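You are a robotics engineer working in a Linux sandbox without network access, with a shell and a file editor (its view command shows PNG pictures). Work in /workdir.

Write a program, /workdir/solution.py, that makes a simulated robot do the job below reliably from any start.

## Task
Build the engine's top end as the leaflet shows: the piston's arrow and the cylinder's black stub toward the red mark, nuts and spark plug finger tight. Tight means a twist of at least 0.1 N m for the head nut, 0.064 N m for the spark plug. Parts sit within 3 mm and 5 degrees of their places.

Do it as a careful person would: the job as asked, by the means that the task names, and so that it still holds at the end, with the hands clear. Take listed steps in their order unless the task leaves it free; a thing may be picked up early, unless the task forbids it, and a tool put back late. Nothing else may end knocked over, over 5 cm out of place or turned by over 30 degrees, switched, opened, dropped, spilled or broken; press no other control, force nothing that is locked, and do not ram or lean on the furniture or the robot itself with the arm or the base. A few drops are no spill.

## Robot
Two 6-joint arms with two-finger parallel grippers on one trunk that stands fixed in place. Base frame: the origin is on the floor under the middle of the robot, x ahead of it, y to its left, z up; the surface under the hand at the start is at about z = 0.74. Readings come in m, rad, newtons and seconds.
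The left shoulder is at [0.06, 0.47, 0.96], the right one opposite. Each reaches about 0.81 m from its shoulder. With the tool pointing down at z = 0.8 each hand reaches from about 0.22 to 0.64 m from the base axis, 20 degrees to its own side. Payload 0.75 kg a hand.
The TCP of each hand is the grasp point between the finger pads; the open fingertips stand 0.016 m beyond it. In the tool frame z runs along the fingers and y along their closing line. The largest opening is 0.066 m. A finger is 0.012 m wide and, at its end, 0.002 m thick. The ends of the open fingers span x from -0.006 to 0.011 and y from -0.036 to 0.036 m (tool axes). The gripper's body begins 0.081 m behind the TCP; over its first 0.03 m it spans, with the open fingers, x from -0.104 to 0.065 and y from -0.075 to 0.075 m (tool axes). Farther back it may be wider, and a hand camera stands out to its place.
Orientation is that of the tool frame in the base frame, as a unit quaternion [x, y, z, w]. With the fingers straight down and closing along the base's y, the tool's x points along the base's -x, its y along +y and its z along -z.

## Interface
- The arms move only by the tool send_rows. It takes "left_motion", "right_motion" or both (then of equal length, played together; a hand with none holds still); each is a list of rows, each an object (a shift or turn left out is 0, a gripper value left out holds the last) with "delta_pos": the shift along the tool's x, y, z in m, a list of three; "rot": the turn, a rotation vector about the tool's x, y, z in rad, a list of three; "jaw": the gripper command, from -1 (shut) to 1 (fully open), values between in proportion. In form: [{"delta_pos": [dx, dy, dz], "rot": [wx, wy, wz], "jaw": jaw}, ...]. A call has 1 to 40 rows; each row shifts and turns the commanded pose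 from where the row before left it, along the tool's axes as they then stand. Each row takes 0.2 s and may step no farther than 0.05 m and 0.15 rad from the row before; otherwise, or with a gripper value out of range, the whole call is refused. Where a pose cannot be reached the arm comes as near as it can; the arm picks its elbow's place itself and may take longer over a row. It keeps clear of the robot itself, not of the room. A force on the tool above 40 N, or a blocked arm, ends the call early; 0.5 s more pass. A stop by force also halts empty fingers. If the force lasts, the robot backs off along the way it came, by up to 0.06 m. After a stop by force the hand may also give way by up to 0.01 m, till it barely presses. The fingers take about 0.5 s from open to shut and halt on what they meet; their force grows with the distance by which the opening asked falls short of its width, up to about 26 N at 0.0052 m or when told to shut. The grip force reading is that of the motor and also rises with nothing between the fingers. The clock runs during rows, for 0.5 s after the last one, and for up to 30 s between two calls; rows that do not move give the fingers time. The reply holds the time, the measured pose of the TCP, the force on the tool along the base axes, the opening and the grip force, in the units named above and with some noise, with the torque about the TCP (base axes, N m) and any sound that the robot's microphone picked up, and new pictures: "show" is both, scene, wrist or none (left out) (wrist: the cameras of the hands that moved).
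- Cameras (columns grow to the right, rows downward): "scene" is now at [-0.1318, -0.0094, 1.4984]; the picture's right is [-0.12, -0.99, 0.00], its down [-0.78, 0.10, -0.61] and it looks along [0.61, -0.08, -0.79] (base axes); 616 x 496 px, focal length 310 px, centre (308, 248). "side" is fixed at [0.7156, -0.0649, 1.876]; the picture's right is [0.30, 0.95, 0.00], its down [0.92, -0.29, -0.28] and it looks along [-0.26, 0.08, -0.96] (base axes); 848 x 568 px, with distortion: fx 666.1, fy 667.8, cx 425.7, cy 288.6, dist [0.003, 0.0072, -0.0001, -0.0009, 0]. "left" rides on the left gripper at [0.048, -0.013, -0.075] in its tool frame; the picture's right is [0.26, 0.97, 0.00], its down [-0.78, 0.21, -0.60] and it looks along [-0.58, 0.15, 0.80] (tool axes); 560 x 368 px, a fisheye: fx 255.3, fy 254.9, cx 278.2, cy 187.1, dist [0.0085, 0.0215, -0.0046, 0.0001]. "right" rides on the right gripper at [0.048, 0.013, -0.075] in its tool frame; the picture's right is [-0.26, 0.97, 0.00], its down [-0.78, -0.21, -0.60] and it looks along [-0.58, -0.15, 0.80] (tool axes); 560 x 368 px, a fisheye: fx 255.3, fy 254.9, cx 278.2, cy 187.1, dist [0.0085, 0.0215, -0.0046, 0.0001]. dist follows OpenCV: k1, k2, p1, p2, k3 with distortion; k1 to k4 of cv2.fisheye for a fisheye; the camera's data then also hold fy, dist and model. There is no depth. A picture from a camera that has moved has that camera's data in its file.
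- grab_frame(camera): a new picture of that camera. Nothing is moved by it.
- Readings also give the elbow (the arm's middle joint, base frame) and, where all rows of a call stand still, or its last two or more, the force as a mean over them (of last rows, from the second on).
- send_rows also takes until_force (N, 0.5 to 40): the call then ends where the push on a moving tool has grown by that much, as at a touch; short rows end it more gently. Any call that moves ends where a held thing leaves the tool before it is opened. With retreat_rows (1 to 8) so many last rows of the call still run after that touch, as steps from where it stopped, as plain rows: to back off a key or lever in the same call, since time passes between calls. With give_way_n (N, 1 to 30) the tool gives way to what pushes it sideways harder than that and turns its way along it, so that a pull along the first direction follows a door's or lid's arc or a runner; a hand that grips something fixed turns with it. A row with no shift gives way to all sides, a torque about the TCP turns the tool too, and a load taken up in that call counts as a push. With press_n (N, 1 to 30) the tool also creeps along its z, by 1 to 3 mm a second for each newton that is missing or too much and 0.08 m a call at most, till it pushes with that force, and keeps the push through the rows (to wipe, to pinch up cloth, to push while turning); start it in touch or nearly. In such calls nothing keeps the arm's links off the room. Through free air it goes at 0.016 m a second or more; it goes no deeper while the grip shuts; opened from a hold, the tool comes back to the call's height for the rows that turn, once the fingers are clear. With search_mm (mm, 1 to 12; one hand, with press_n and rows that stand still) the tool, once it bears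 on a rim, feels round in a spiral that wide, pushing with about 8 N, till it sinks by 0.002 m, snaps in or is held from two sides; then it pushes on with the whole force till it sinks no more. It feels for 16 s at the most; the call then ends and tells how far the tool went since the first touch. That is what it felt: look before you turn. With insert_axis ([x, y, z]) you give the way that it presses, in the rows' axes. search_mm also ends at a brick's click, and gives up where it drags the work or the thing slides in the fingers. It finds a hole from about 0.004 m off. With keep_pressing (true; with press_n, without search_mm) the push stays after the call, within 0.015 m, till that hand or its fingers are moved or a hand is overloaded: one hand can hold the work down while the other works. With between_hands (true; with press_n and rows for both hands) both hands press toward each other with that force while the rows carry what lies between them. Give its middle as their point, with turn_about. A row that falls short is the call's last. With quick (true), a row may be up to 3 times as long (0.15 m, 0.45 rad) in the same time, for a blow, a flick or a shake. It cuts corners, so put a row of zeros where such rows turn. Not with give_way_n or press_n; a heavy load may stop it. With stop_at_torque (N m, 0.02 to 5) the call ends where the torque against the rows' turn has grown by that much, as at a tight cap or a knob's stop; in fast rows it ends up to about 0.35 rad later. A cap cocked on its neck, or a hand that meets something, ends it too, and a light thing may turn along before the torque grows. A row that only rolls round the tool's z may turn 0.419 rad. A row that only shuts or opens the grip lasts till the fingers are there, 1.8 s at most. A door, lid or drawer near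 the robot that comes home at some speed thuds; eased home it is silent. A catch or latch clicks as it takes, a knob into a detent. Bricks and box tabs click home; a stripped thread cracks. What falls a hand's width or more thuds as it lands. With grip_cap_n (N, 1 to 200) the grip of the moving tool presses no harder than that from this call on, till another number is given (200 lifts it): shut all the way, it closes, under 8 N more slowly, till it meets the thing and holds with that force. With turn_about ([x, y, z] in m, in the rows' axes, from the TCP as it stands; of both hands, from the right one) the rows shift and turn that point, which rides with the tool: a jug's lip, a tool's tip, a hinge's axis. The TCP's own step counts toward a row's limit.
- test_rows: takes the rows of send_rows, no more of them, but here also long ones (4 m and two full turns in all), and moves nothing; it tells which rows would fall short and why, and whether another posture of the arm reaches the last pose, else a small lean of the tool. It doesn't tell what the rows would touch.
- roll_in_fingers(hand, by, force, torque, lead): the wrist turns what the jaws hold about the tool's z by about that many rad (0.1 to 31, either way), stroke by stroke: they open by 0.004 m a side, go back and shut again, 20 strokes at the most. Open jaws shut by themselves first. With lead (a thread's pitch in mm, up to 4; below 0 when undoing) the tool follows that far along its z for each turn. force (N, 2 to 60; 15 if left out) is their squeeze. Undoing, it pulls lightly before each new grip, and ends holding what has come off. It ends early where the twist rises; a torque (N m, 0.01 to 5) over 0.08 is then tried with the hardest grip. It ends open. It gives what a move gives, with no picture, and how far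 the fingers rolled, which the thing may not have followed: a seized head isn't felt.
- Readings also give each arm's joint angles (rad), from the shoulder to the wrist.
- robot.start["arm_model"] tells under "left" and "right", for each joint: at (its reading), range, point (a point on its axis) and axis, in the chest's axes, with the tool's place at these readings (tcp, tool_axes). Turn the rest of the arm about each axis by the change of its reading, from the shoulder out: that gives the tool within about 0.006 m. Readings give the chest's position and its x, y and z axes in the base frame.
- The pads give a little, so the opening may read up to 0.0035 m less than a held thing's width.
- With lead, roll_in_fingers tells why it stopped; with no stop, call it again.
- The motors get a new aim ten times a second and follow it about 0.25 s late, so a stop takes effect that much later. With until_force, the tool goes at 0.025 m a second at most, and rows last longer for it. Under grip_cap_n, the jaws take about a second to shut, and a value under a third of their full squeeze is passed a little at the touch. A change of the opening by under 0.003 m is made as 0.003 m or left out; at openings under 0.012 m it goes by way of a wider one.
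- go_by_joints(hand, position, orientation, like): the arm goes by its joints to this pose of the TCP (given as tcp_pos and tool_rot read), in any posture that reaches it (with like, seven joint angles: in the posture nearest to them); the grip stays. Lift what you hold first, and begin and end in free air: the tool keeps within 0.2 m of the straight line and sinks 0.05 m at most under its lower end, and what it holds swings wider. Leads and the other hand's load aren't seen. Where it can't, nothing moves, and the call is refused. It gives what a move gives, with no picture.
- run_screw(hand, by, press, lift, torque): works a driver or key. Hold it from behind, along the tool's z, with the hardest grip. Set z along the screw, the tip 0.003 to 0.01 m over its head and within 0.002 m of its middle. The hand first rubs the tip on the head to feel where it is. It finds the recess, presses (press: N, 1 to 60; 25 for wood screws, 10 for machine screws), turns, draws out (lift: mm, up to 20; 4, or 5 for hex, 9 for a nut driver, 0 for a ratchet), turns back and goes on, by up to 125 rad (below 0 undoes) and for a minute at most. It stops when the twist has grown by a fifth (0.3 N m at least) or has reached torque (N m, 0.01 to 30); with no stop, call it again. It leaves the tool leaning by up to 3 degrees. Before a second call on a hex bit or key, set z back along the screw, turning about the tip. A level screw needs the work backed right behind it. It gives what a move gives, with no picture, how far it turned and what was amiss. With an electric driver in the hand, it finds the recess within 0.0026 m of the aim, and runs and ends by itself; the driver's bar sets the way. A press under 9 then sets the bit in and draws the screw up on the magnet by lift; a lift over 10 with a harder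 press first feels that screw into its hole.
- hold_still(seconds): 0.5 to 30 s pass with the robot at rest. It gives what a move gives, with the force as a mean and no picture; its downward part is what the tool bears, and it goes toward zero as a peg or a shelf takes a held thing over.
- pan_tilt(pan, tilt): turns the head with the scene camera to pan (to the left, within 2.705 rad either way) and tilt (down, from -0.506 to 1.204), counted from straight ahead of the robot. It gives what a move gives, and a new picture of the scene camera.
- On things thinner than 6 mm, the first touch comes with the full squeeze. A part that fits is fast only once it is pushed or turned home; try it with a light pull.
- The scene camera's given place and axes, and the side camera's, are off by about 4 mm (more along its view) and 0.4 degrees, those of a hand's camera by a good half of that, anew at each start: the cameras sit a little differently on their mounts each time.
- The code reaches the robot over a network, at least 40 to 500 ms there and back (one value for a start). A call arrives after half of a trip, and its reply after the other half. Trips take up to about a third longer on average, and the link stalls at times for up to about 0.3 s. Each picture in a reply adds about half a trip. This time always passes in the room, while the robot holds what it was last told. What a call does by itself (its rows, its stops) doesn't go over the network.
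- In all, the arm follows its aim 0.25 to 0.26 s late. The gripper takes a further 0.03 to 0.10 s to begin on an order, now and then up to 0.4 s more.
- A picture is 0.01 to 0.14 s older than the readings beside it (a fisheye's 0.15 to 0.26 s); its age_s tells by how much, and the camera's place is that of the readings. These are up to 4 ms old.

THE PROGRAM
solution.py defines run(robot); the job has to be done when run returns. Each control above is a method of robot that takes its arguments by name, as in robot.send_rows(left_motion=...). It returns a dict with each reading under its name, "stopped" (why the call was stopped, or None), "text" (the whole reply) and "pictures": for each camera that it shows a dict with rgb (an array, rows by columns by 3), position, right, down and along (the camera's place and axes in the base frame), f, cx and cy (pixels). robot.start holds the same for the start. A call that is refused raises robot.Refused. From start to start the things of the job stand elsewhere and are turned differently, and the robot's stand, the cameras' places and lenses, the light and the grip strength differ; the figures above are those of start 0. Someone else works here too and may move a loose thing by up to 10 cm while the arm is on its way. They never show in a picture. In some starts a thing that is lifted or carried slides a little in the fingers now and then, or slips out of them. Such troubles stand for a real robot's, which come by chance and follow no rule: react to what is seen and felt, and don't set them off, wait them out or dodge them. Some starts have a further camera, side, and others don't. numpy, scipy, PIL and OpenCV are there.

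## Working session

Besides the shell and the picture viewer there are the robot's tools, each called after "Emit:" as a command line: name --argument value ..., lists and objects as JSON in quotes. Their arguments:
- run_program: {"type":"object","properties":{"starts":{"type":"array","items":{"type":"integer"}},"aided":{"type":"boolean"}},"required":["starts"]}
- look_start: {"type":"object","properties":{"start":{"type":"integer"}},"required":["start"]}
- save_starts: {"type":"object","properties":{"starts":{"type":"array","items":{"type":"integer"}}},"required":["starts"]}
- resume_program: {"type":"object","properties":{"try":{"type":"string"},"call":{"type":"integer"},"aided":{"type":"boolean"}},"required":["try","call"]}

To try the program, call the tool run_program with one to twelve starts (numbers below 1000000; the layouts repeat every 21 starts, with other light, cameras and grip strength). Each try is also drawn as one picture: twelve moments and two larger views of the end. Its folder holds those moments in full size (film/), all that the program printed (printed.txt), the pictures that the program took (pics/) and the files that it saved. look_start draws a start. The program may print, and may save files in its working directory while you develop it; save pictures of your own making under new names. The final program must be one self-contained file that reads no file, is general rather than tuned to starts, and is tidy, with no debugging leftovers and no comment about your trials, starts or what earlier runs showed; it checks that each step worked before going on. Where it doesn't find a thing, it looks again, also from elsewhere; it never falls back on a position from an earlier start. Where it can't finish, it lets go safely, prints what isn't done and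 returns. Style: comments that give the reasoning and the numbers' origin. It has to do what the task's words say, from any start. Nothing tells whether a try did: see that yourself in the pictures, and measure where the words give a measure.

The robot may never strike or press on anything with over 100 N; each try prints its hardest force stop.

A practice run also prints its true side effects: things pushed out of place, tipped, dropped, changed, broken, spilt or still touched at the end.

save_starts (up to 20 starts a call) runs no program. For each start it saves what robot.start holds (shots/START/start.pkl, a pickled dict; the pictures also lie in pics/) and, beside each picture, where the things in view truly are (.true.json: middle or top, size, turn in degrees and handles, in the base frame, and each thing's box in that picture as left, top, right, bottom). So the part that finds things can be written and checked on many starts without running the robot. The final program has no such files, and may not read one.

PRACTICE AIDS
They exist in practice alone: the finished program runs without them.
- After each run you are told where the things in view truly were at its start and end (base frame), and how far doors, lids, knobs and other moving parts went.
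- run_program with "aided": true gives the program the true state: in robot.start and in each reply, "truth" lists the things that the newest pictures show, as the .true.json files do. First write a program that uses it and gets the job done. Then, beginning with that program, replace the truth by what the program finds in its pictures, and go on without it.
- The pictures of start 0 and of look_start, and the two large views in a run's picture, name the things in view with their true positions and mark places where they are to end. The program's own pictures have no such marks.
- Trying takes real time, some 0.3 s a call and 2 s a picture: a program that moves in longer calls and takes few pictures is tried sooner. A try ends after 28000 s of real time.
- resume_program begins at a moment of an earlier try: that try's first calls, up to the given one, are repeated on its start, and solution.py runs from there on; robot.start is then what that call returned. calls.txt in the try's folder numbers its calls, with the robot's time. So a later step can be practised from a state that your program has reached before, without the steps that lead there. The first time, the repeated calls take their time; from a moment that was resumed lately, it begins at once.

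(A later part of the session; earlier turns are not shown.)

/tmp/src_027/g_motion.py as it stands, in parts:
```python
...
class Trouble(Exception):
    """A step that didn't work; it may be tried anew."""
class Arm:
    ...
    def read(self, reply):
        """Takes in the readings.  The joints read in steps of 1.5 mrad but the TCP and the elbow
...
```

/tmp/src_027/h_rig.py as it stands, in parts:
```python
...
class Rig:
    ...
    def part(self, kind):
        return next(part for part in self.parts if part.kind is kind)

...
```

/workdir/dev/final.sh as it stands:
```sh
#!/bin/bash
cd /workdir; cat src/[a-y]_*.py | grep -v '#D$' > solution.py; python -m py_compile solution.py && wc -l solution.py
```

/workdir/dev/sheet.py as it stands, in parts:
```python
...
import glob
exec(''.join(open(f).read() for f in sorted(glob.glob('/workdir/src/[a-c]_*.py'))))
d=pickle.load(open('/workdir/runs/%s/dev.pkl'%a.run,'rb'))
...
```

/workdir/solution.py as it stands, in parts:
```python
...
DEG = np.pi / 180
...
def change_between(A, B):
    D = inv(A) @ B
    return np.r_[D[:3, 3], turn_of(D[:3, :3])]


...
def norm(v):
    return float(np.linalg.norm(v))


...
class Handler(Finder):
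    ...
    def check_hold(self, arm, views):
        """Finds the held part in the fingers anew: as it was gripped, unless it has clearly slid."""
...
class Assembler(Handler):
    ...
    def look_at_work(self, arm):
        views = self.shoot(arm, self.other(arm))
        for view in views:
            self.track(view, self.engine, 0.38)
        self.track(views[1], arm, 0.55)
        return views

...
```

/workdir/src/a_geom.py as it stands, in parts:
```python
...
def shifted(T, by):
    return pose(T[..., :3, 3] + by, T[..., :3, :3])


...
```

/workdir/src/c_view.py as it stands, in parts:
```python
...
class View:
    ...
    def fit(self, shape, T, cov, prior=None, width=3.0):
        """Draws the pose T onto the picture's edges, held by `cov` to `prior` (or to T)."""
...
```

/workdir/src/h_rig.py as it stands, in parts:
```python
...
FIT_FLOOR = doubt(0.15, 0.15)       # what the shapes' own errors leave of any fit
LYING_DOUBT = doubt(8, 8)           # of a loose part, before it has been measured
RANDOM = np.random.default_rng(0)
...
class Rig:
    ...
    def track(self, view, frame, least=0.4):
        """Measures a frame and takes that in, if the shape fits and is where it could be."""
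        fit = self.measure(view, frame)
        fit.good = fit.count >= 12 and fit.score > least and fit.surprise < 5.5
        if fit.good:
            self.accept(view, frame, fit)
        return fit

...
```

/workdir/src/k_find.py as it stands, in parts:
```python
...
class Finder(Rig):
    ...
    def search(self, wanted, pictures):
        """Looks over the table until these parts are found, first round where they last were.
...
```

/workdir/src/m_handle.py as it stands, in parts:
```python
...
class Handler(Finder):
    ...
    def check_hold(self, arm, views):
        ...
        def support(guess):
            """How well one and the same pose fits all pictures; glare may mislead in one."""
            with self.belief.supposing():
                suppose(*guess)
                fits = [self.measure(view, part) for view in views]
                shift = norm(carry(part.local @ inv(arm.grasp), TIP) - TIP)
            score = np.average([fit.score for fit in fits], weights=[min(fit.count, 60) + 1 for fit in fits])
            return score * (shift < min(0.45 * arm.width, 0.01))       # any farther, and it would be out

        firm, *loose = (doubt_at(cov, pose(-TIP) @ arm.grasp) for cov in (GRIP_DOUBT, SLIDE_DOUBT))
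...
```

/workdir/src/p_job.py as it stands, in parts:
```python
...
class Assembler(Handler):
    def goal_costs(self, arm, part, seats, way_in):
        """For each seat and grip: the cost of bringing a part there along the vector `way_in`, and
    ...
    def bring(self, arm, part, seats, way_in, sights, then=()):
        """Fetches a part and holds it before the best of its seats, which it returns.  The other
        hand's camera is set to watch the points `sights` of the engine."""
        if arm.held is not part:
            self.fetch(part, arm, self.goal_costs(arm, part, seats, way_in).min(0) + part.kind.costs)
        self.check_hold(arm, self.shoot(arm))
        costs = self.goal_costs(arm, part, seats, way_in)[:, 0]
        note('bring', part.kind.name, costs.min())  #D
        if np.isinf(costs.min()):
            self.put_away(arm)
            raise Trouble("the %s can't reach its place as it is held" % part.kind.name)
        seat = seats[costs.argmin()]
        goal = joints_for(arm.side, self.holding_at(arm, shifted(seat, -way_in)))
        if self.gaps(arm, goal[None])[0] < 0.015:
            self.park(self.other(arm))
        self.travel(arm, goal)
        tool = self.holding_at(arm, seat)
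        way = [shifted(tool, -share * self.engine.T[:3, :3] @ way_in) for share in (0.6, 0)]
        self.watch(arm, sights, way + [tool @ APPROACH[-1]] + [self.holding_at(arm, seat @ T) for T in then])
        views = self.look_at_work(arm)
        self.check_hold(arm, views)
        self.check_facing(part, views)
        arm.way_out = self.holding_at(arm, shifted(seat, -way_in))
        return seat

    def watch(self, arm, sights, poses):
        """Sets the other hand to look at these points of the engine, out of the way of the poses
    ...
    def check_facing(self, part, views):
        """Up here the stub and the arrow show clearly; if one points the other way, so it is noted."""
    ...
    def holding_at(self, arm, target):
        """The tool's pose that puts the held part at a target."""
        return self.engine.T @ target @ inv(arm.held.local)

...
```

```bash
cd /workdir; awk '$1>=770 && $1<=960' runs/028_start93/notes.txt | grep -v "  fit \|  settle\|stroke " | cut -c1-190 | head -80
```

```text
 781 2271 grip nut right at[ 1.  1. 10.] az60 p50 width 0.0121 off [2.3 1.0 -4.4 -0.0 0.3 -0.1] [-3.7 -0.1 3.8 0.0 -0.0 0.1] TRUE [39. 36. 16.] yaw -40.0/45 tilt 1/0 est-true [ 3.5 -9.5  0.6
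 784 2275   hold [0.434 0.   ]  [0.0 0.0 0.0 0.0 0.0 0.0]
 785 2276   hold [0.441 0.   ]  [0.0 0.0 0.0 0.0 0.0 0.0]
 785 2276 bring nut 1
 788 2289   hold [0.326 0.    0.   ]  [0.6 2.8 2.2 0.1 -0.2 0.0]
 793 2306   hold [0.363 0.    0.   ]  [1.5 3.8 1.4 -0.7 0.4 0.4]
 793 2306 align [1.2 1.7 -2.8 -1.2 0.6 0.4] TRUE [-31.  25. 181.] yaw -106.0/-20 tilt 1/1 est-true [-2.5 -3.4  1.4]
 797 2319   hold [0.378 0.    0.   ]  [1.6 3.9 1.4 -0.6 0.2 0.3]
 797 2319 align [-0.7 -0.1 -0.2 0.0 -0.3 -0.1] TRUE [-30.  22. 184.] yaw -107.0/-20 tilt 1/0 est-true [-2.2 -3.5  1. ]
 798 2322 set on [-0.6 1.1 0.9 0.4 -0.2 -0.1]
 799 2326 turned [2.2 1.5 1.5 0.5 -0.1 -60.1] 0.0121
 801 2329   hold [0.347 0.    0.   ]  [0.7 2.5 1.9 -1.0 1.2 -0.5]
 801 2329 pulled [-3.2 1.5 8.2 0.3 1.4 -60.8] TRUE [-27.  22. 187.] yaw -167.0/-81 tilt 2/1 est-true [-3.9  1.6  2.4] 0.0121
 808 2354   hold [0.358 0.    0.   ]  [1.3 3.8 1.4 -1.0 0.5 0.2]
 808 2354 align [1.3 1.5 -2.2 -0.1 -0.8 0.8] TRUE [-31.  25. 181.] yaw -106.0/-19 tilt 1/1 est-true [-2.8 -3.7  2. ]
 810 2360   hold [0.304 0.    0.   ]  [0.0 0.0 0.0 0.0 0.0 0.0]
 810 2360 align [-0.9 -3.7 -2.7 0.9 -0.6 -0.4] TRUE [-30.  24. 182.] yaw -107.0/-20 tilt 1/1 est-true [-5.7 -7.   0.5]
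 812 2366   hold [0.365 0.    0.   ]  [0.0 0.0 0.0 0.0 0.0 0.0]
 812 2366 align [-0.3 -0.5 -0.8 -0.2 0.0 0.1] TRUE [-33.  26. 184.] yaw -107.0/-20 tilt 1/0 est-true [-6.  -7.   0.4]
 813 2368 set on [0.4 1.5 -0.6 0.2 -0.1 -0.0]
 814 2373 turned [2.4 -0.1 -6.8 -0.2 -0.0 -60.4] 0.012
 816 2376   hold [0.349 0.    0.   ]  [1.1 3.3 1.6 -0.5 0.8 0.4]
 816 2376 pulled [1.8 2.7 2.9 -0.5 1.2 -59.5] TRUE [-27.  27. 182.] yaw -167.0/-79 tilt 1/1 est-true [-3.8  1.2  2. ] 0.012
 821 2392   hold [0.334 0.    0.   ]  [0.0 0.0 0.0 0.0 0.0 0.0]
 821 2392 align [-1.3 -3.2 -1.7 0.4 -0.7 -0.6] TRUE [-31.  25. 183.] yaw -108.0/-20 tilt 1/1 est-true [-6.1 -7.3  0.5]
 823 2398   hold [0.379 0.    0.   ]  [0.0 0.0 0.0 0.0 0.0 0.0]
 823 2398 align [-0.5 -0.2 -0.2 -0.2 0.0 0.1] TRUE [-33.  27. 185.] yaw -107.0/-20 tilt 1/0 est-true [-6.2 -6.7 -0. ]
 824 2400 set on [1.0 0.7 -0.9 0.3 -0.3 0.1]
 825 2405 turned [2.3 0.2 -7.4 -0.1 0.4 -59.9] 0.012
 827 2408   hold [0.378 0.    0.   ]  [0.9 3.1 1.7 -1.0 1.2 0.1]
 827 2408 pulled [2.4 1.1 4.8 -0.6 1.8 -59.8] TRUE [-25.  27. 184.] yaw -168.0/-80 tilt 1/2 est-true [-3.7  1.4  1.9] 0.012
 834 2432   hold [0.323 0.    0.   ]  [1.0 2.7 1.6 -1.5 0.2 -0.8]
 834 2432 align [-0.4 0.5 -1.8 -0.5 -1.2 -0.9] TRUE [-32.  23. 182.] yaw -108.0/-21 tilt 1/1 est-true [-3.8 -4.9  1.4]
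 839 2450   hold [0.311 0.    0.   ]  [0.0 0.0 0.0 0.0 0.0 0.0]
 839 2450 align [0.3 -3.2 -2.9 1.5 -0.4 0.9] TRUE [-30.  25. 183.] yaw -107.0/-19 tilt 2/2 est-true [-6.4 -7.  -0.7]
 844 2466   hold [0.358 0.    0.   ]  [0.0 0.0 0.0 0.0 0.0 0.0]
 844 2466 align [-0.0 0.1 -0.4 -0.2 -0.0 0.2] TRUE [-33.  26. 185.] yaw -108.0/-20 tilt 1/0 est-true [-6.5 -6.6 -0.2]
 845 2469 set on [-0.4 -0.1 -0.6 0.2 -0.2 0.2]
 846 2473 turned [2.2 -0.8 -5.0 -0.0 -0.2 -60.3] 0.012
 848 2476   hold [0.336 0.    0.   ]  [1.4 3.6 1.5 -1.0 0.4 0.1]
 848 2476 pulled [4.7 1.4 5.2 -0.8 1.0 -60.0] TRUE [-24.  29. 184.] yaw -169.0/-80 tilt 1/1 est-true [-3.6  1.9  2.4] 0.012
 853 2493   hold [0. 0. 0.]  [1.5 3.9 1.2 -0.9 -0.2 0.1]
 853 2493 align [-0.1 -0.2 -1.3 -0.0 -0.7 -0.1] TRUE [-29.  23. 182.] yaw -108.0/-20 tilt 1/1 est-true [-2.9 -3.8  1.8]
 854 2496 set on [-0.2 -0.1 1.4 0.6 -0.2 -0.0]
 855 2500 turned [1.9 0.7 1.6 0.7 -0.1 -60.1] 0.012
 857 2504   hold [0.322 0.    0.   ]  [1.3 3.4 1.5 -0.9 0.2 -0.0]
 857 2504 pulled [-2.2 1.3 5.2 0.3 0.6 -60.0] TRUE [-27.  23. 184.] yaw -168.0/-80 tilt 2/1 est-true [-4.3  1.1  2.4] 0.012
 864 2527   hold [0.319 0.    0.   ]  [0.0 0.0 0.0 0.0 0.0 0.0]
 864 2527 align [-2.1 -3.0 -1.1 0.8 -0.4 0.3] TRUE [-32.  24. 184.] yaw -108.0/-20 tilt 1/1 est-true [-6.7 -7.   0.1]
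 869 2544   hold [0.342 0.    0.   ]  [0.0 0.0 0.0 0.0 0.0 0.0]
 869 2544 align [1.8 1.1 0.2 -0.2 -0.3 -0.1] TRUE [-35.  29. 185.] yaw -109.0/-20 tilt 0/0 est-true [-6.7 -7.4  0.4]
 874 2561   hold [0.35 0.   0.  ]  [0.0 0.0 0.0 0.0 0.0 0.0]
 874 2561 align [-0.6 -0.2 -1.3 -0.3 -0.2 0.1] TRUE [-34.  26. 184.] yaw -109.0/-20 tilt 1/0 est-true [-6.3 -6.8 -0.1]
 875 2564 set on [0.4 1.5 -1.2 0.1 -0.4 0.1]
 876 2568 turned [1.9 0.6 -7.3 -0.2 -0.1 -60.4] 0.012
 878 2572   hold [0.363 0.    0.   ]  [1.5 3.8 1.4 -0.8 -0.3 0.3]
 878 2572 pulled [5.8 0.2 1.5 -1.6 -0.0 -60.1] TRUE [-23.  30. 181.] yaw -169.0/-80 tilt 1/2 est-true [-4.   1.6  1.7] 0.012
 882 2587 route fails at 0.025 right [[ 0.851  0.455  1.505 -0.344  0.336  0.425]
 884 2598   hold [0.57 0.  ]  [0.0 0.0 0.0 0.0 0.0 0.0]
 888 2608 put at [0.2 -0.3 1.1 -0.0 -0.7 0.0]
 891 2614 TROUBLE Trouble("the nut's thread doesn't take") []
 894 2622   inspect 894_right nut 0.66 +0.36 [9.051 1.508]
 896 2628   inspect 896_right nut 0.69 +0.34 [2.361 5.442]
 896 2628 plan nut direct 2.042 1.525 [0.4, 0.0] -> 2.042 right False TRUE [  27. -170.    8.] yaw -18.0/12 tilt 0/0 est-true [ 0.  -1.6  0.5]
 907 2650 grip nut right at[-1.  1.  9.] az120 p40 width 0.0121 off [0.3 0.0 -1.3 0.4 -0.2 -0.1] [0.2 -0.5 -1.0 0.5 -0.2 -0.2] TRUE [  27. -170.    8.] yaw -18.0/12 tilt 0/0 est-true [ 0.2 -
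 910 2655   hold [0.698 0.693]  [0.1 -0.6 0.1 -2.5 -0.3 -0.1]
 911 2656   hold [0.676 0.682]  [0.1 -0.6 0.1 -2.3 -0.7 0.2]
 911 2656 bring nut 2.296
 914 2667   hold [0.562 0.578 0.578]  [-0.2 -0.3 -0.2 -2.2 -0.5 0.2]
 919 2684   hold [0.504 0.582 0.577]  [0.1 -0.5 -0.7 -3.6 -0.9 0.4]
 919 2684 align [0.1 -1.9 -2.9 -1.2 -0.7 -0.2] TRUE [-25.  19. 181.] yaw -39.0/-10 tilt 3/1 est-true [ 1.  -0.4  1.3]
 924 2701   hold [0.464 0.537 0.547]  [0.1 -0.5 -0.6 -2.9 -0.7 -0.2]
 924 2701 align [-1.5 -0.5 -1.0 0.8 0.1 -0.8] TRUE [-27.  18. 183.] yaw -39.0/-11 tilt 2/1 est-true [ 0.7 -1.   1.3]
 929 2717   hold [0.557 0.575 0.575]  [0.3 -1.0 -0.6 -3.5 -1.4 0.6]
 929 2717 align [0.4 0.0 2.2 -0.7 -1.1 0.6] TRUE [-28.  20. 186.] yaw -39.0/-9 tilt 0/1 est-true [ 0.5 -1.6  1.4]
 934 2735   hold [0.529 0.605 0.609]  [0.3 -1.0 -0.7 -2.7 -0.7 0.5]
 934 2735 align [1.4 0.8 2.7 0.9 0.4 -0.0] TRUE [-28.  21. 187.] yaw -39.0/-10 tilt 2/1 est-true [ 0.8 -1.3  0.9]
 935 2738 set on [0.1 -0.6 -1.1 0.5 0.4 -0.2]
 937 2747 turned [-0.3 0.0 -1.5 0.6 -0.2 -120.3] 0.0121
 939 2750   hold [0.559 0.566 0.565]  [0.3 -0.5 -0.9 -1.6 -1.5 0.4]
```

```bash
cd /workdir; awk '$1>=755 && $1<=790' runs/028_start93/notes.txt | grep -v "stroke " | cut -c1-220 | head -60; grep "=====" runs/028_start93/notes.txt | tail -6
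```

```text
 756 2216   fit 756_right engine 0.67 n87 s0.4  [0.1 -0.0 -0.2 0.0 -0.1 -0.0]
 756 2216   fit 756_left engine 0.63 n103 s1.0  [-0.0 -0.1 -0.1 0.1 -0.0 0.0]
 756 2216   fit 756_left hand right 0.69 n121 s1.5  [-0.1 0.0 -0.5 -0.1 0.0 -0.1]
 756 2216   fit 756_right nut 0.63 n114 s1.9  [-0.0 -0.4 0.0 -0.0 -0.4 0.3]
 756 2216   fit 756_left nut 0.42 n42 s1.6  [-0.2 -0.0 -0.4 -0.1 -0.1 0.3]
 762 2226   fit 762_right engine 0.74 n116 s1.1  [0.6 -0.3 -0.1 -0.1 -0.2 -0.0]
 762 2226   fit 762_left engine 0.63 n103 s0.6  [-0.0 -0.0 -0.1 0.0 -0.0 0.0]
 762 2226   fit 762_left hand right 0.68 n122 s1.5  [-0.2 -0.1 -0.5 -0.0 0.0 -0.1]
 762 2226   fit 762_right nut 0.65 n68 s1.4  [-0.1 0.2 -0.3 -0.2 0.0 13.4]
 762 2226   fit 762_left nut 0.56 n38 s0.8  [-0.1 0.1 0.0 -0.0 0.0 0.6]
 762 2226 forced 0.2201 1 [0.0 -0.1 0.5 -0.1 -0.2 163.9] TRUE [ 25. -22. 172.] yaw -75.0/74 tilt 0/0 est-true [ 1.6 -1.   0.8]
 762 2226 SNAP s10
 762 2226 ===== head nut 4
 766 2236   fit 766_right engine 0.73 n265 s1.4  [0.2 0.1 -0.2 -0.2 -0.1 -0.1]
 766 2236   fit 766_right board 0.73 n29 s0.3  [0.2 0.4 -0.0 -0.0 0.0 0.0]
 766 2236   fit 766_right board 0.84 n99 s1.4  [0.4 0.7 0.3 0.1 -0.1 -0.3]
 766 2236   inspect 766_right nut 0.72 +0.33 [ 1.769 12.718]
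 768 2241   fit 768_right engine 0.74 n209 s1.9  [-0.8 0.0 0.3 0.1 -0.1 -0.2]
 768 2241   fit 768_right board 0.87 n43 s1.0  [-0.1 -1.0 -0.5 -0.0 -0.1 0.1]
 768 2241   fit 768_right board 0.85 n119 s1.6  [1.1 0.4 -0.2 0.2 -0.0 0.5]
 768 2241   inspect 768_right nut 0.63 +0.31 [ 0.193 10.481]
 768 2241   fit 768_right nut 0.60 n63 s1.5  [0.2 0.5 -0.3 2.6 -0.1 3.0]
 768 2241 plan nut direct 6.156 1.525 [inf, 3.1] -> 6.156 right False TRUE [47. 38. 16.] yaw -39.0/45 tilt 0/0 est-true [ 1.4 -1.8  0.8]
 772 2251   fit 772_right nut 0.54 n74 s0.8  [0.4 0.3 0.3 0.0 -0.1 0.6]
 775 2259   settle right 3 calls False [-1.7 -0.8 -0.3 0.0 0.1 -0.2]
 776 2260   fit 776_right nut 0.51 n88 s1.1  [0.5 0.1 -0.1 0.0 -0.0 -0.4]
 779 2269   settle right 3 calls False [0.3 -5.0 1.1 -0.3 -0.1 0.1]
 781 2271 grip nut right at[ 1.  1. 10.] az60 p50 width 0.0121 off [2.3 1.0 -4.4 -0.0 0.3 -0.1] [-3.7 -0.1 3.8 0.0 -0.0 0.1] TRUE [39. 36. 16.] yaw -40.0/45 tilt 1/0 est-true [ 3.5 -9.5  0.6]
 784 2275   fit 784_right nut 0.43 n81 s6.0 BAD [2.0 4.4 1.2 -1.0 0.1 0.9]
 784 2275   hold [0.434 0.   ]  [0.0 0.0 0.0 0.0 0.0 0.0]
 785 2276   fit 785_right nut 0.44 n81 s6.1 BAD [1.9 4.5 1.3 -0.7 0.5 1.2]
 785 2276   hold [0.441 0.   ]  [0.0 0.0 0.0 0.0 0.0 0.0]
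 785 2276 bring nut 1
 788 2289   fit 788_right engine 0.57 n17 s1.4  [0.6 0.7 0.4 0.0 0.0 -0.0]
 788 2289   fit 788_left engine 0.45 n79 s1.3  [-0.5 0.1 -0.3 0.2 0.1 0.0]
 788 2289   fit 788_left hand right 0.43 n102 s0.8 BAD [-0.2 -0.1 -0.1 -0.1 0.1 0.1]
 788 2289   fit 788_right nut 0.35 n83 s4.7  [0.5 2.9 2.3 0.1 -0.2 0.0]
 788 2289   fit 788_left nut 0.27 n43 s1.9 BAD [0.4 0.1 -0.9 0.2 0.2 0.2]
 788 2289   hold [0.326 0.    0.   ]  [0.6 2.8 2.2 0.1 -0.2 0.0]
 370  975 ===== the head
 409 1081 ===== head nut 1
 530 1480 ===== head nut 2
 659 1884 ===== head nut 3
 762 2226 ===== head nut 4
1115 3113 ===== the spark plug
```

```bash
cd /workdir; awk '$1>=521 && $1<=811' runs/028_start86/notes.txt | grep -v "  fit \|  settle\|  hold" | cut -c1-170 | awk '!/stroke/ || ++n%6==0' | head -60
```

```text
 521 1464 placed [0.2 0.4 0.3 -0.3 0.1 -0.4] TRUE [  1.  -3. 159.] yaw 89.0/-90 tilt 0/0 est-true [3.2 0.8 0.2]
 521 1464 SNAP s7
 521 1464 ===== head nut 1
 524 1477   inspect 524_right nut 0.64 +0.35 [2.012 2.569]
 526 1483   inspect 526_right nut 0.57 +0.29 [1.353 2.778]
 526 1483 plan nut direct 2.533 2.03 [inf, 0.0] -> 2.533 right False TRUE [268. -80.   7.] yaw 67.0/36 tilt 0/0 est-true [2.4 0.5 1.8]
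 539 1518 grip nut right at[1. 1. 9.] az60 p40 width 0.0122 off [0.5 -0.4 -0.1 0.1 -0.3 0.1] [-0.2 -0.9 0.5 0.1 -0.2 -0.1] TRUE [268. -80.   7.] yaw 66.0/35 tilt 0/0 est-
 543 1524 bring nut 0.702
 551 1552 align [0.6 0.8 -1.4 1.4 -1.6 -1.2] TRUE [ 26.  18. 182.] yaw 39.0/9 tilt 1/2 est-true [2.5 0.7 1. ]
 553 1557 align [-0.4 -0.7 -1.7 -0.4 0.5 0.1] TRUE [ 27.  17. 181.] yaw 40.0/10 tilt 5/1 est-true [3.  0.4 1.8]
 558 1575 align [0.4 0.1 -1.3 0.1 -0.3 -0.3] TRUE [ 26.  18. 182.] yaw 40.0/10 tilt 2/0 est-true [2.6 0.3 1.2]
 559 1578 set on [0.6 0.0 0.0 -0.2 -0.5 -0.1]
 560 1583 turned [0.6 0.0 0.0 0.2 -0.5 -60.0] 0.0122
 562 1586 pulled [-1.2 0.3 3.9 -0.2 1.3 -60.0] TRUE [ 27.  17. 178.] yaw -20.0/-50 tilt 0/1 est-true [2.2 1.2 6.4] 0.0122
 566 1599 align [-0.2 -0.6 -4.8 -1.0 0.5 -0.5] TRUE [ 27.  18. 178.] yaw 40.0/10 tilt 0/1 est-true [2.2 0.6 1.6]
 571 1618 align [-0.3 -0.3 1.4 0.8 0.7 -0.0] TRUE [ 27.  18. 178.] yaw 40.0/10 tilt 0/1 est-true [2.1 0.7 7.9]
 572 1620 set on [0.7 1.2 4.0 0.3 -0.2 -0.1]
 573 1626 turned [1.3 0.3 4.5 0.6 -0.9 -60.3] 0.0122
 575 1629 pulled [-0.1 0.4 5.5 0.0 0.1 -60.5] TRUE [ 27.  17. 178.] yaw -20.0/-50 tilt 0/0 est-true [3.  1.5 8. ] 0.0122
 582 1654 align [0.2 2.1 1.8 0.6 -0.4 0.0] TRUE [ 27.  18. 178.] yaw 40.0/10 tilt 0/1 est-true [2.9 3.1 8.2]
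 587 1672 align [-0.3 0.8 2.9 0.6 -0.5 0.2] TRUE [ 27.  18. 178.] yaw 40.0/10 tilt 0/1 est-true [2.6 1.8 9.4]
 592 1691 align [-0.6 0.0 3.5 0.2 -0.3 0.2] TRUE [ 27.  18. 178.] yaw 40.0/10 tilt 0/0 est-true [ 2.5  1.  10. ]
 597 1709 align [-0.1 0.9 2.7 0.4 -0.5 0.1] TRUE [ 27.  18. 178.] yaw 40.0/10 tilt 0/1 est-true [2.8 1.9 9.1]
 598 1712 set on [1.8 1.6 5.4 1.0 -0.9 0.1]
 599 1717 turned [4.0 -0.1 2.9 1.3 -1.9 -59.3] 0.0122
 601 1720 pulled [-0.6 0.2 -0.8 0.3 0.4 -59.5] TRUE [ 27.  17. 178.] yaw -19.0/-49 tilt 0/0 est-true [2.7 1.1 1.6] 0.0122
 621 1769 forced -0.02783 1 [0.0 -0.2 7.3 0.0 -0.2 111.4] TRUE [ 27.  18. 178.] yaw -68.0/22 tilt 0/0 est-true [2.  1.1 0.7]
 634 1799 stroke 3 12.2/-0.10 12.2/-0.11 12.2/-0.08 12.2/-0.07 end [-0.3 -0.2 0.1 -0.5 -0.5 0.1] left 7.0  TRUE [ 27.  17. 177.] yaw 151.0/0 
 667 1868 stroke 9 12.2/-0.09 12.2/-0.08 12.2/-0.16 12.2/-0.19 end [0.2 0.2 0.0 -0.2 0.2 0.1] left 6.2  TRUE [ 27.  18. 176.] yaw 150.0/1 
 698 1936 stroke 15 12.2/-0.09 12.2/-0.17 12.2/-0.08 12.2/-0.14 end [-0.4 0.2 -0.5 -0.1 0.2 0.1] left 4.9  TRUE [ 27.  18. 175.] yaw 150.0/0 
 731 2005 stroke 21 12.2/-0.13 12.2/-0.15 12.2/-0.09 12.2/-0.11 end [-1.0 -0.0 -0.2 -0.3 -0.2 0.2] left 3.6  TRUE [ 27.  17. 174.] yaw 150.0/1 
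 762 2073 stroke 27 12.2/-0.10 12.2/-0.08 12.2/-0.12 12.2/-0.10 end [0.7 0.1 0.6 -0.2 0.1 0.0] left 2.2  TRUE [ 27.  17. 172.] yaw 150.0/0 
 795 2143 stroke 33 12.2/-0.13 12.2/-0.07 12.2/-0.21 12.2/0.01 end [-1.6 -0.2 -0.8 -0.1 -0.4 -0.1] left 0.9  TRUE [ 27.  18. 171.] yaw 151.0/1 
 811 2177 forced 0.2225 2 [0.0 -0.0 0.0 0.0 -0.1 151.7] TRUE [ 27.  18. 171.] yaw 31.0/62 tilt 0/0 est-true [2.2 1.  0.5]
 811 2177 SNAP s8
 811 2177 ===== head nut 2
```

```bash
cd /workdir; awk '$1>=558 && $1<=601' runs/028_start86/notes.txt | grep "hold\|nut" | cut -c1-120 | head -40; echo; echo "holds with a zeroed loose guess:"; for b in 025 028; do grep -c "hold \[.* 0\. " runs/${b}_*/notes.txt | sed 's/runs.//; s/.notes.txt//' | tr '\n' ' '; done; grep -h "hold \[.* 0\. " runs/02[58]_*/notes.txt | awk '{print $4}' | tr -d '[' | sort -n | awk '{b=int($1*20)/20; c[b]++} END{for(k in c) print k, c[k]}' | sort -n | tr '\n' ';'
```

```text
 558 1575   fit 558_right nut 0.58 n89 s2.2  [-0.2 -0.6 -1.8 -0.1 -0.4 -0.4]
 558 1575   fit 558_left nut 0.50 n33 s1.0  [0.4 0.3 -0.0 0.2 -0.2 -0.1]
 558 1575   hold [0.56  0.572 0.577]  [0.0 -0.3 -1.8 0.1 -0.6 -0.5]
 562 1586   fit 562_right nut 0.26 n86 s3.2 BAD [-0.2 -0.0 -2.7 0.5 -0.9 0.6]
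 562 1586   fit 562_left nut 0.29 n22 s0.4 BAD [0.0 0.0 -0.2 0.2 -0.2 -0.0]
 562 1586   hold [0.486 0.54  0.539]  [0.0 0.0 0.0 0.0 0.0 0.0]
 566 1599   fit 566_right nut 0.57 n87 s5.0  [-0.7 -1.2 -4.3 -1.1 -0.2 -0.2]
 566 1599   fit 566_left nut 0.56 n36 s1.8  [0.6 0.6 -0.5 -0.1 0.0 -0.2]
 566 1599   hold [0.572 0.564 0.606]  [-0.2 -0.7 -4.6 -1.2 -0.1 -0.4]
 571 1618   fit 571_right nut 0.26 n85 s2.9 BAD [-0.4 -0.6 -2.5 -0.4 -0.6 0.1]
 571 1618   fit 571_left nut 0.29 n31 s2.4 BAD [0.2 0.4 -2.2 -0.2 0.1 -0.2]
 571 1618   hold [0.268 0.    0.   ]  [0.0 0.0 0.0 0.0 0.0 0.0]
 575 1629   fit 575_right nut 0.24 n86 s3.5 BAD [-0.9 -1.1 -2.7 -0.3 -0.5 0.4]
 575 1629   fit 575_left nut 0.32 n20 s0.7 BAD [-0.3 -0.6 0.1 0.0 0.0 -0.0]
 575 1629   hold [0.261 0.    0.   ]  [0.0 0.0 0.0 0.0 0.0 0.0]
 582 1654   fit 582_right nut 0.24 n89 s3.8 BAD [-1.2 -2.1 -2.5 -0.7 -0.5 -0.1]
 582 1654   fit 582_left nut 0.20 n32 s2.4 BAD [-0.6 -0.4 -2.1 -0.3 0.0 -0.0]
 582 1654   hold [0.225 0.    0.   ]  [0.0 0.0 0.0 0.0 0.0 0.0]
 587 1672   fit 587_right nut 0.25 n87 s4.4 BAD [-1.1 -1.8 -3.4 -0.4 -0.4 0.1]
 587 1672   fit 587_left nut 0.24 n31 s0.8 BAD [-0.3 -0.3 -0.6 -0.2 0.1 -0.0]
 587 1672   hold [0.248 0.    0.   ]  [0.0 0.0 0.0 0.0 0.0 0.0]
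 592 1691   fit 592_right nut 0.11 n81 s0.8 BAD [0.1 0.2 0.2 -0.4 -0.4 -0.2]
 592 1691   fit 592_left nut 0.13 n28 s0.4 BAD [-0.1 -0.1 0.4 0.0 0.0 -0.1]
 592 1691   hold [0.152 0.    0.   ]  [0.0 0.0 0.0 0.0 0.0 0.0]
 597 1709   fit 597_right nut 0.25 n86 s4.1 BAD [-1.2 -1.9 -2.9 -0.5 -0.5 -0.2]
 597 1709   fit 597_left nut 0.17 n29 s0.6 BAD [-0.3 -0.3 0.2 -0.0 0.1 -0.1]
 597 1709   hold [0.222 0.    0.   ]  [0.0 0.0 0.0 0.0 0.0 0.0]
 601 1720   fit 601_right nut 0.43 n91 s5.5  [-1.5 -2.7 -3.9 -1.1 0.6 0.2]
 601 1720   fit 601_left nut 0.57 n28 s0.2  [-0.0 -0.1 0.1 0.1 -0.0 -0.1]
 601 1720   hold [0.534 0.56  0.563]  [-1.5 -2.7 -3.8 -1.0 0.6 0.1]

holds with a zeroed loose guess:
025_start63:2 025_start65:0 025_start66:3 025_start70:1 025_start71:0 025_start73:0 025_start75:1 025_start76:6 025_start79:3 025_start80:0 025_start81:4 025_start83:0 028_start101:3 028_start103:0 028_start104:0 028_start85:0 028_start86:10 028_start88:0 028_start89:0 028_start90:0 028_start93:24 028_start95:1 028_start98:0 028_start99:0 0 1;0.15 2;0.2 6;0.25 4;0.3 16;0.35 12;0.4 4;0.45 3;0.5 6;0.55 1;0.6 1;0.65 1;0.7 1;
```

```bash
cd /workdir; grep -H " pulled " runs/02[58]_*/notes.txt | sed 's/runs.//; s/.notes.txt//' | python -c "
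import sys,re
n=0;bad=[]
for l in sys.stdin:
    m=re.findall(r'\[([^\]]*)\]',l); e=list(map(float,m[0].split())); n+=1
    if e[2]>1 or (e[0]**2+e[1]**2)**.5>2.5: bad.append(l[:150].rstrip())
print(n,len(bad)); print('\n'.join(bad))
"
```

```text
101 9
025_start76: 736 2227 pulled [1.1 -1.4 7.9 -1.5 0.3 -60.0] TRUE [-27.  27. 179.] yaw 90.0/60 tilt 0/1 est-true [-6.3  0.3  9.8] 0.012
028_start86: 562 1586 pulled [-1.2 0.3 3.9 -0.2 1.3 -60.0] TRUE [ 27.  17. 178.] yaw -20.0/-50 tilt 0/1 est-true [2.2 1.2 6.4] 0.0122
028_start86: 575 1629 pulled [-0.1 0.4 5.5 0.0 0.1 -60.5] TRUE [ 27.  17. 178.] yaw -20.0/-50 tilt 0/0 est-true [3.  1.5 8. ] 0.0122
028_start93: 801 2329 pulled [-3.2 1.5 8.2 0.3 1.4 -60.8] TRUE [-27.  22. 187.] yaw -167.0/-81 tilt 2/1 est-true [-3.9  1.6  2.4] 0.0121
028_start93: 816 2376 pulled [1.8 2.7 2.9 -0.5 1.2 -59.5] TRUE [-27.  27. 182.] yaw -167.0/-79 tilt 1/1 est-true [-3.8  1.2  2. ] 0.012
028_start93: 827 2408 pulled [2.4 1.1 4.8 -0.6 1.8 -59.8] TRUE [-25.  27. 184.] yaw -168.0/-80 tilt 1/2 est-true [-3.7  1.4  1.9] 0.012
028_start93: 848 2476 pulled [4.7 1.4 5.2 -0.8 1.0 -60.0] TRUE [-24.  29. 184.] yaw -169.0/-80 tilt 1/1 est-true [-3.6  1.9  2.4] 0.012
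028_start93: 857 2504 pulled [-2.2 1.3 5.2 0.3 0.6 -60.0] TRUE [-27.  23. 184.] yaw -168.0/-80 tilt 2/1 est-true [-4.3  1.1  2.4] 0.012
028_start93: 878 2572 pulled [5.8 0.2 1.5 -1.6 -0.0 -60.1] TRUE [-23.  30. 181.] yaw -169.0/-80 tilt 1/2 est-true [-4.   1.6  1.7] 0.012
```

```bash
cd /workdir; cat dev/slips.py | head -20; for f in runs/*/notes.txt; do awk -v f=$f '/TROUBLE.*(head|cylinder|piston|plug|pin) has slipped/{print f": "substr($0,1,70); w=1; next} w&&/(plan|placed) /{match($0,/TRUE.*/); print "      -> "$3,$4,substr($0,RSTART,60); w=0}' $f; done
```

```text
import sys,glob,pickle,re,numpy as np
np.set_printoptions(precision=0,suppress=True)
for pat in sys.argv[1:]:
  for r in sorted(glob.glob('/workdir/runs/%s_*'%pat)):
    try: L=[l for l in open(r+'/notes.txt').read().split('\n') if l[:4].strip().isdigit()]
    except: continue
    D=None
    for i,l in enumerate(L):
        if 'slipped out' in l and 'TROUBLE' in l:
            D=D or pickle.load(open(r+'/dev.pkl','rb'))
            c,t=map(int,l.split()[:2]); g=[x for x in L[:i] if ' grip ' in x][-1]; gc,gt=map(int,g.split()[:2])
            side='left' if ' left ' in g else 'right'
            S=[s for s in D['sends'] if s['side']==side and gc<=s['call']<=c]
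            f=[f for f in D['fits'] if f['what']=='engine' and f['good']][-1]; E=(f['cam']@f['T'])[:3,3]
            P=np.array([s['T'][:3,3] for s in S]); path=np.linalg.norm(np.diff(P,axis=0),axis=1).sum()
            name=l.split('the ')[1].split(' has')[0]
            nxt=[x for x in L[i:] if 'TRUE' in x and (name in x or 'placed' in x)][:1]
            print(r[-11:],name,'dt',t-gt,'path %.0f'%(path*1e3),'at',(P[-1]-E)*1e3,'from',(P[0]-E)*1e3,'| w',re.search('width (\S+)',g).group(1),re.search(r'p-?\d+',g).group(0),'|',nxt and ' '.join(nxt[0].split()[2:3])+' '+nxt[0].split('TRUE')[1].split('est')[0])
runs/016_start0/notes.txt:  112  269 TROUBLE the piston has slipped out
      -> plan piston TRUE [-184.   34.   27.] yaw -57.0/-57 tilt 0/0 est-true [6.
runs/016_start0/notes.txt:  424 1058 TROUBLE the head has slipped out
      -> plan head TRUE [164.  88.  21.] yaw -32.0/148 tilt 0/0 est-true [ 6.9 
runs/016_start20/notes.txt:  149  338 TROUBLE the piston has slipped out
runs/018_start41/notes.txt:  325  813 TROUBLE the cylinder has slipped out
      -> plan cylinder TRUE [-111. -147.   27.] yaw 170.0/170 tilt 0/0 est-true [ 3
runs/018_start45/notes.txt:  120  316 TROUBLE the piston has slipped out
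      -> plan piston TRUE [  16. -124.   17.] yaw 47.0/47 tilt 0/0 est-true [-3.4
runs/018_start45/notes.txt:  141  369 TROUBLE the piston has slipped out
      -> plan piston TRUE [  16. -126.   17.] yaw 44.0/44 tilt 0/0 est-true [-2.6
runs/018_start50/notes.txt:  330  840 TROUBLE the head has slipped out
      -> plan head TRUE [ -25. -148.   10.] yaw 122.0/122 tilt 0/0 est-true [0.
runs/025_start70/notes.txt:  313  887 TROUBLE the cylinder has slipped out
      -> plan cylinder TRUE [-151. -161.   27.] yaw -90.0/-91 tilt 0/0 est-true [4.
runs/025_start71/notes.txt:  392 1056 TROUBLE the head has slipped out
      -> plan head TRUE [ -41. -131.   11.] yaw 42.0/42 tilt 0/1 est-true [0.3 
runs/025_start80/notes.txt:  130  335 TROUBLE the piston has slipped out
      -> plan piston TRUE [  39. -134.   17.] yaw 18.0/18 tilt 0/1 est-true [ 1.2
runs/025_start81/notes.txt:  469 1450 TROUBLE the head has slipped out
      -> plan head TRUE [ 64. 132.  11.] yaw -98.0/82 tilt 0/0 est-true [-3.5  
runs/025_start81/notes.txt:  489 1497 TROUBLE the head has slipped out
      -> plan head TRUE [ 65. 130.  11.] yaw -96.0/84 tilt 0/0 est-true [-4.   
runs/028_start86/notes.txt:  476 1330 TROUBLE Trouble('the head has slipped out') []
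      -> plan head TRUE [ 195. -161.   11.] yaw -60.0/120 tilt 0/1 est-true [3.
runs/028_start90/notes.txt:  159  486 TROUBLE Trouble('the pin has slipped out') []
      -> plan pin TRUE [-106.   31.    5.] yaw 151.0/62 tilt 90/4 est-true [ 0
runs/028_start99/notes.txt:  160  396 TROUBLE Trouble('the piston has slipped out') []
      -> plan piston TRUE [ -27. -157.   17.] yaw -93.0/-93 tilt 0/1 est-true [ 1
runs/028_start99/notes.txt:  181  441 TROUBLE Trouble('the piston has slipped out') []
```

```bash
cd /workdir; cat > /tmp/sub.py <<'EOF'
def sub(f,a,b):
    p='/workdir/src/'+f+'.py'; s=open(p).read()
    assert s.count(a)==1,(f,s.count(a),a)
    open(p,'w').write(s.replace(a,b))
EOF
python - <<'EOF'
exec(open('/tmp/sub.py').read())
sub('m_handle','''            score = np.average([fit.score for fit in fits], weights=[min(fit.count, 60) + 1 for fit in fits])
            return score * (shift < min(0.45 * arm.width, 0.01))       # any farther, and it would be out
''','''            score = np.average([fit.score * (fit.surprise < SURPRISE) for fit in fits],
                               weights=[min(fit.count, 60) + 1 for fit in fits])
            return score * (shift < min(0.6 * arm.width, 0.01))        # any farther, and it would be out
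''')
sub('h_rig','fit.surprise < 5.5','fit.surprise < SURPRISE')
sub('h_rig','''LYING_DOUBT =''','''SURPRISE = 5.5                      # six normal errors together all but never come to more
LYING_DOUBT =''')
sub('p_job','''        self.check_facing(part, views)
        arm.way_out = self.holding_at(arm, shifted(seat, -way_in))
''','''        self.check_facing(part, views)
        if self.goal_costs(arm, part, seat[None], way_in)[0, 0] > costs.min() + 5:
            raise Trouble('the %s has slid in the fingers' % part.kind.name)
        arm.way_out = self.holding_at(arm, shifted(seat, -way_in))
''')
EOF
grep -n "def bring" -A32 src/p_job.py
```

```text
29:    def bring(self, arm, part, seats, way_in, sights, then=()):
30-        """Fetches a part and holds it before the best of its seats, which it returns.  The other
31-        hand's camera is set to watch the points `sights` of the engine."""
32-        if arm.held is not part:
33-            self.fetch(part, arm, self.goal_costs(arm, part, seats, way_in).min(0) + part.kind.costs)
34-        self.check_hold(arm, self.shoot(arm))
35-        costs = self.goal_costs(arm, part, seats, way_in)[:, 0]
36-        note('bring', part.kind.name, costs.min())  #D
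37-        if np.isinf(costs.min()):
38-            self.put_away(arm)
39-            raise Trouble("the %s can't reach its place as it is held" % part.kind.name)
40-        seat = seats[costs.argmin()]
41-        goal = joints_for(arm.side, self.holding_at(arm, shifted(seat, -way_in)))
42-        if self.gaps(arm, goal[None])[0] < 0.015:
43-            self.park(self.other(arm))
44-        self.travel(arm, goal)
45-        tool = self.holding_at(arm, seat)
46-        way = [shifted(tool, -share * self.engine.T[:3, :3] @ way_in) for share in (0.6, 0)]
47-        self.watch(arm, sights, way + [tool @ APPROACH[-1]] + [self.holding_at(arm, seat @ T) for T in then])
48-        views = self.look_at_work(arm)
49-        self.check_hold(arm, views)
50-        self.check_facing(part, views)
51-        if self.goal_costs(arm, part, seat[None], way_in)[0, 0] > costs.min() + 5:
52-            raise Trouble('the %s has slid in the fingers' % part.kind.name)
53-        arm.way_out = self.holding_at(arm, shifted(seat, -way_in))
54-        return seat
55-
56-    def watch(self, arm, sights, poses):
57-        """Sets the other hand to look at these points of the engine, out of the way of the poses
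58-        that the working hand is to go through."""
59-        helper = self.other(arm)
60-        busy = [body for q in joints_for(arm.side, np.array(poses)) for body in arm.body(q)]
61-        self.open_hand(helper)
```

```bash
cd /workdir; python - <<'EOF'
exec(open('/tmp/sub.py').read())
sub('p_job','''        views = self.look_at_work(arm)
        self.check_hold(arm, views)
        self.check_facing(part, views)
        if self.goal_costs(arm, part, seat[None], way_in)[0, 0] > costs.min() + 5:
            raise Trouble('the %s has slid in the fingers' % part.kind.name)
''','''        views, grasp = self.look_at_work(arm), arm.grasp
        self.check_hold(arm, views)
        self.check_facing(part, views)
        if norm(change_between(grasp, arm.grasp)[3:]) > 15 * DEG:      # the plan no longer holds
            raise Trouble('the %s has swung round in the fingers' % part.kind.name)
''')
EOF
dev/final.sh; grep -n "#D\|note(\|DEV\|mmdeg" solution.py; grep -n "print(" solution.py; grep -n ".\{111,\}" solution.py; cp solution.py /tmp/final_v1.py; OMP_NUM_THREADS=1 python -c "import solution"; sed -n 1,60p runs/028_start85/calls.txt | head -5; ls runs/028_start85
```

```text
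2696 solution.py
2675:                print('trouble:', trouble)
2688:            print('done:', steps.pop(0)[0])
2692:            print('not done:', ', '.join(name for name, _ in steps))
1 3.0 s send_rows
2 4.8 s send_rows
3 5.1 s grab_frame
4 17.9 s send_rows
5 18.9 s send_rows
calls.txt
dev.pkl
film
film.png
notes.txt
pics
printed.txt
snap_s10_732.b64
snap_s11_948.b64
snap_s12_1056.b64
snap_s1_31.b64
snap_s2_88.b64
snap_s3_151.b64
snap_s4_203.b64
snap_s5_277.b64
snap_s6_316.b64
snap_s7_358.b64
snap_s8_475.b64
snap_s9_614.b64
solution.py
```

```bash
cd /workdir; python - <<'EOF'
import glob,re
rows=[]
for f in sorted(glob.glob('runs/02[58]_*/notes.txt')):
    L=open(f).read().split('\n')
    for i,l in enumerate(L):
        if ' forced ' in l:
            s=[x for x in L[:i] if ' stroke ' in x and 'first' not in x][-1]
            w=l.split(); log=re.findall(r'(\d+\.\d)/(-?\d\.\d+)',s); end=re.search(r'end \[([^\]]*)\]',s).group(1).split()
            z=l.split('[')[1].split()[2]; tz=re.search(r'TRUE \[([^\]]*)\]',l)
            fin='SNAP' in L[i+1]
            op=[float(a) for a,b in log]
            rows.append((f[5:17],w[0],float(w[3]),w[4],z,tz and tz.group(1).split()[2],fin,max(op)-min(op+[op[0]]),op[-1],(float(end[0])**2+float(end[1])**2)**.5))
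print(len(rows))
for r in rows:
    cam=r[8]>(12.9 if r[8]<15 else 15.8)
    if not(r[6] and cam and r[2]>0.17 and float(r[4])<1): print(r[:7],'d %.1f last %.1f astray %.1f'%r[7:])
EOF
```

```text
107
('025_start63/', '1043', 0.4787, '1', '1.1', '191.', True) d 1.8 last 16.7 astray 1.4
('025_start66/', '965', 0.2742, '1', '0.8', '190.', True) d 1.0 last 15.7 astray 0.8
('025_start71/', '767', 0.2397, '1', '1.0', '172.', True) d 1.1 last 13.3 astray 1.8
('025_start71/', '986', 0.3436, '1', '0.8', '190.', True) d 1.0 last 15.8 astray 1.1
('025_start73/', '855', 0.1289, '1', '0.7', '171.', False) d 0.0 last 13.9 astray 0.9
('025_start73/', '862', 0.1563, '2', '0.8', '171.', False) d 0.0 last 13.4 astray 0.2
('025_start73/', '955', 0.3685, '1', '1.2', '189.', True) d 1.9 last 16.8 astray 2.4
('025_start76/', '830', 0.1627, '1', '0.3', '172.', False) d 1.4 last 13.6 astray 0.8
('025_start76/', '951', 0.3208, '1', '0.5', '190.', True) d 0.8 last 15.6 astray 1.0
('025_start79/', '791', 0.3125, '1', '1.1', '172.', True) d 1.1 last 13.3 astray 0.6
('025_start79/', '888', 0.3851, '1', '2.5', '190.', False) d 0.7 last 16.9 astray 0.2
('025_start79/', '898', 0.413, '2', '2.6', '190.', False) d 1.1 last 16.9 astray 0.6
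('025_start79/', '907', 0.4085, '3', '2.6', '190.', False) d 0.8 last 16.6 astray 1.8
('025_start79/', '915', 0.01726, '4', '2.6', '190.', False) d 0.0 last 16.6 astray 0.8
('025_start79/', '924', 0.3693, '5', '1.3', '190.', True) d 0.7 last 16.9 astray 0.4
('025_start81/', '1153', 0.4527, '1', '0.3', '189.', True) d 0.7 last 15.4 astray 1.2
('028_start101', '1172', 0.3382, '1', '0.4', '190.', True) d 0.9 last 15.7 astray 0.1
('028_start103', '733', -0.2075, '1', '7.0', '178.', False) d 0.0 last 12.2 astray 4.2
('028_start103', '1005', 0.2902, '1', '0.5', '190.', True) d 0.8 last 15.6 astray 0.9
('028_start85/', '724', 0.1575, '1', '0.4', '171.', False) d 0.8 last 13.0 astray 0.6
('028_start85/', '790', -0.09406, '1', '7.0', '177.', False) d 0.0 last 12.2 astray 5.1
('028_start85/', '1056', 0.298, '1', '1.0', '189.', True) d 1.3 last 16.0 astray 1.1
('028_start86/', '621', -0.02783, '1', '7.3', '178.', False) d 0.0 last 13.7 astray 1.0
('028_start93/', '962', 0.002653, '1', '6.5', '178.', False) d 0.0 last 12.1 astray 5.2
('028_start95/', '977', 0.3598, '1', '0.6', '189.', True) d 0.8 last 15.6 astray 0.9
```

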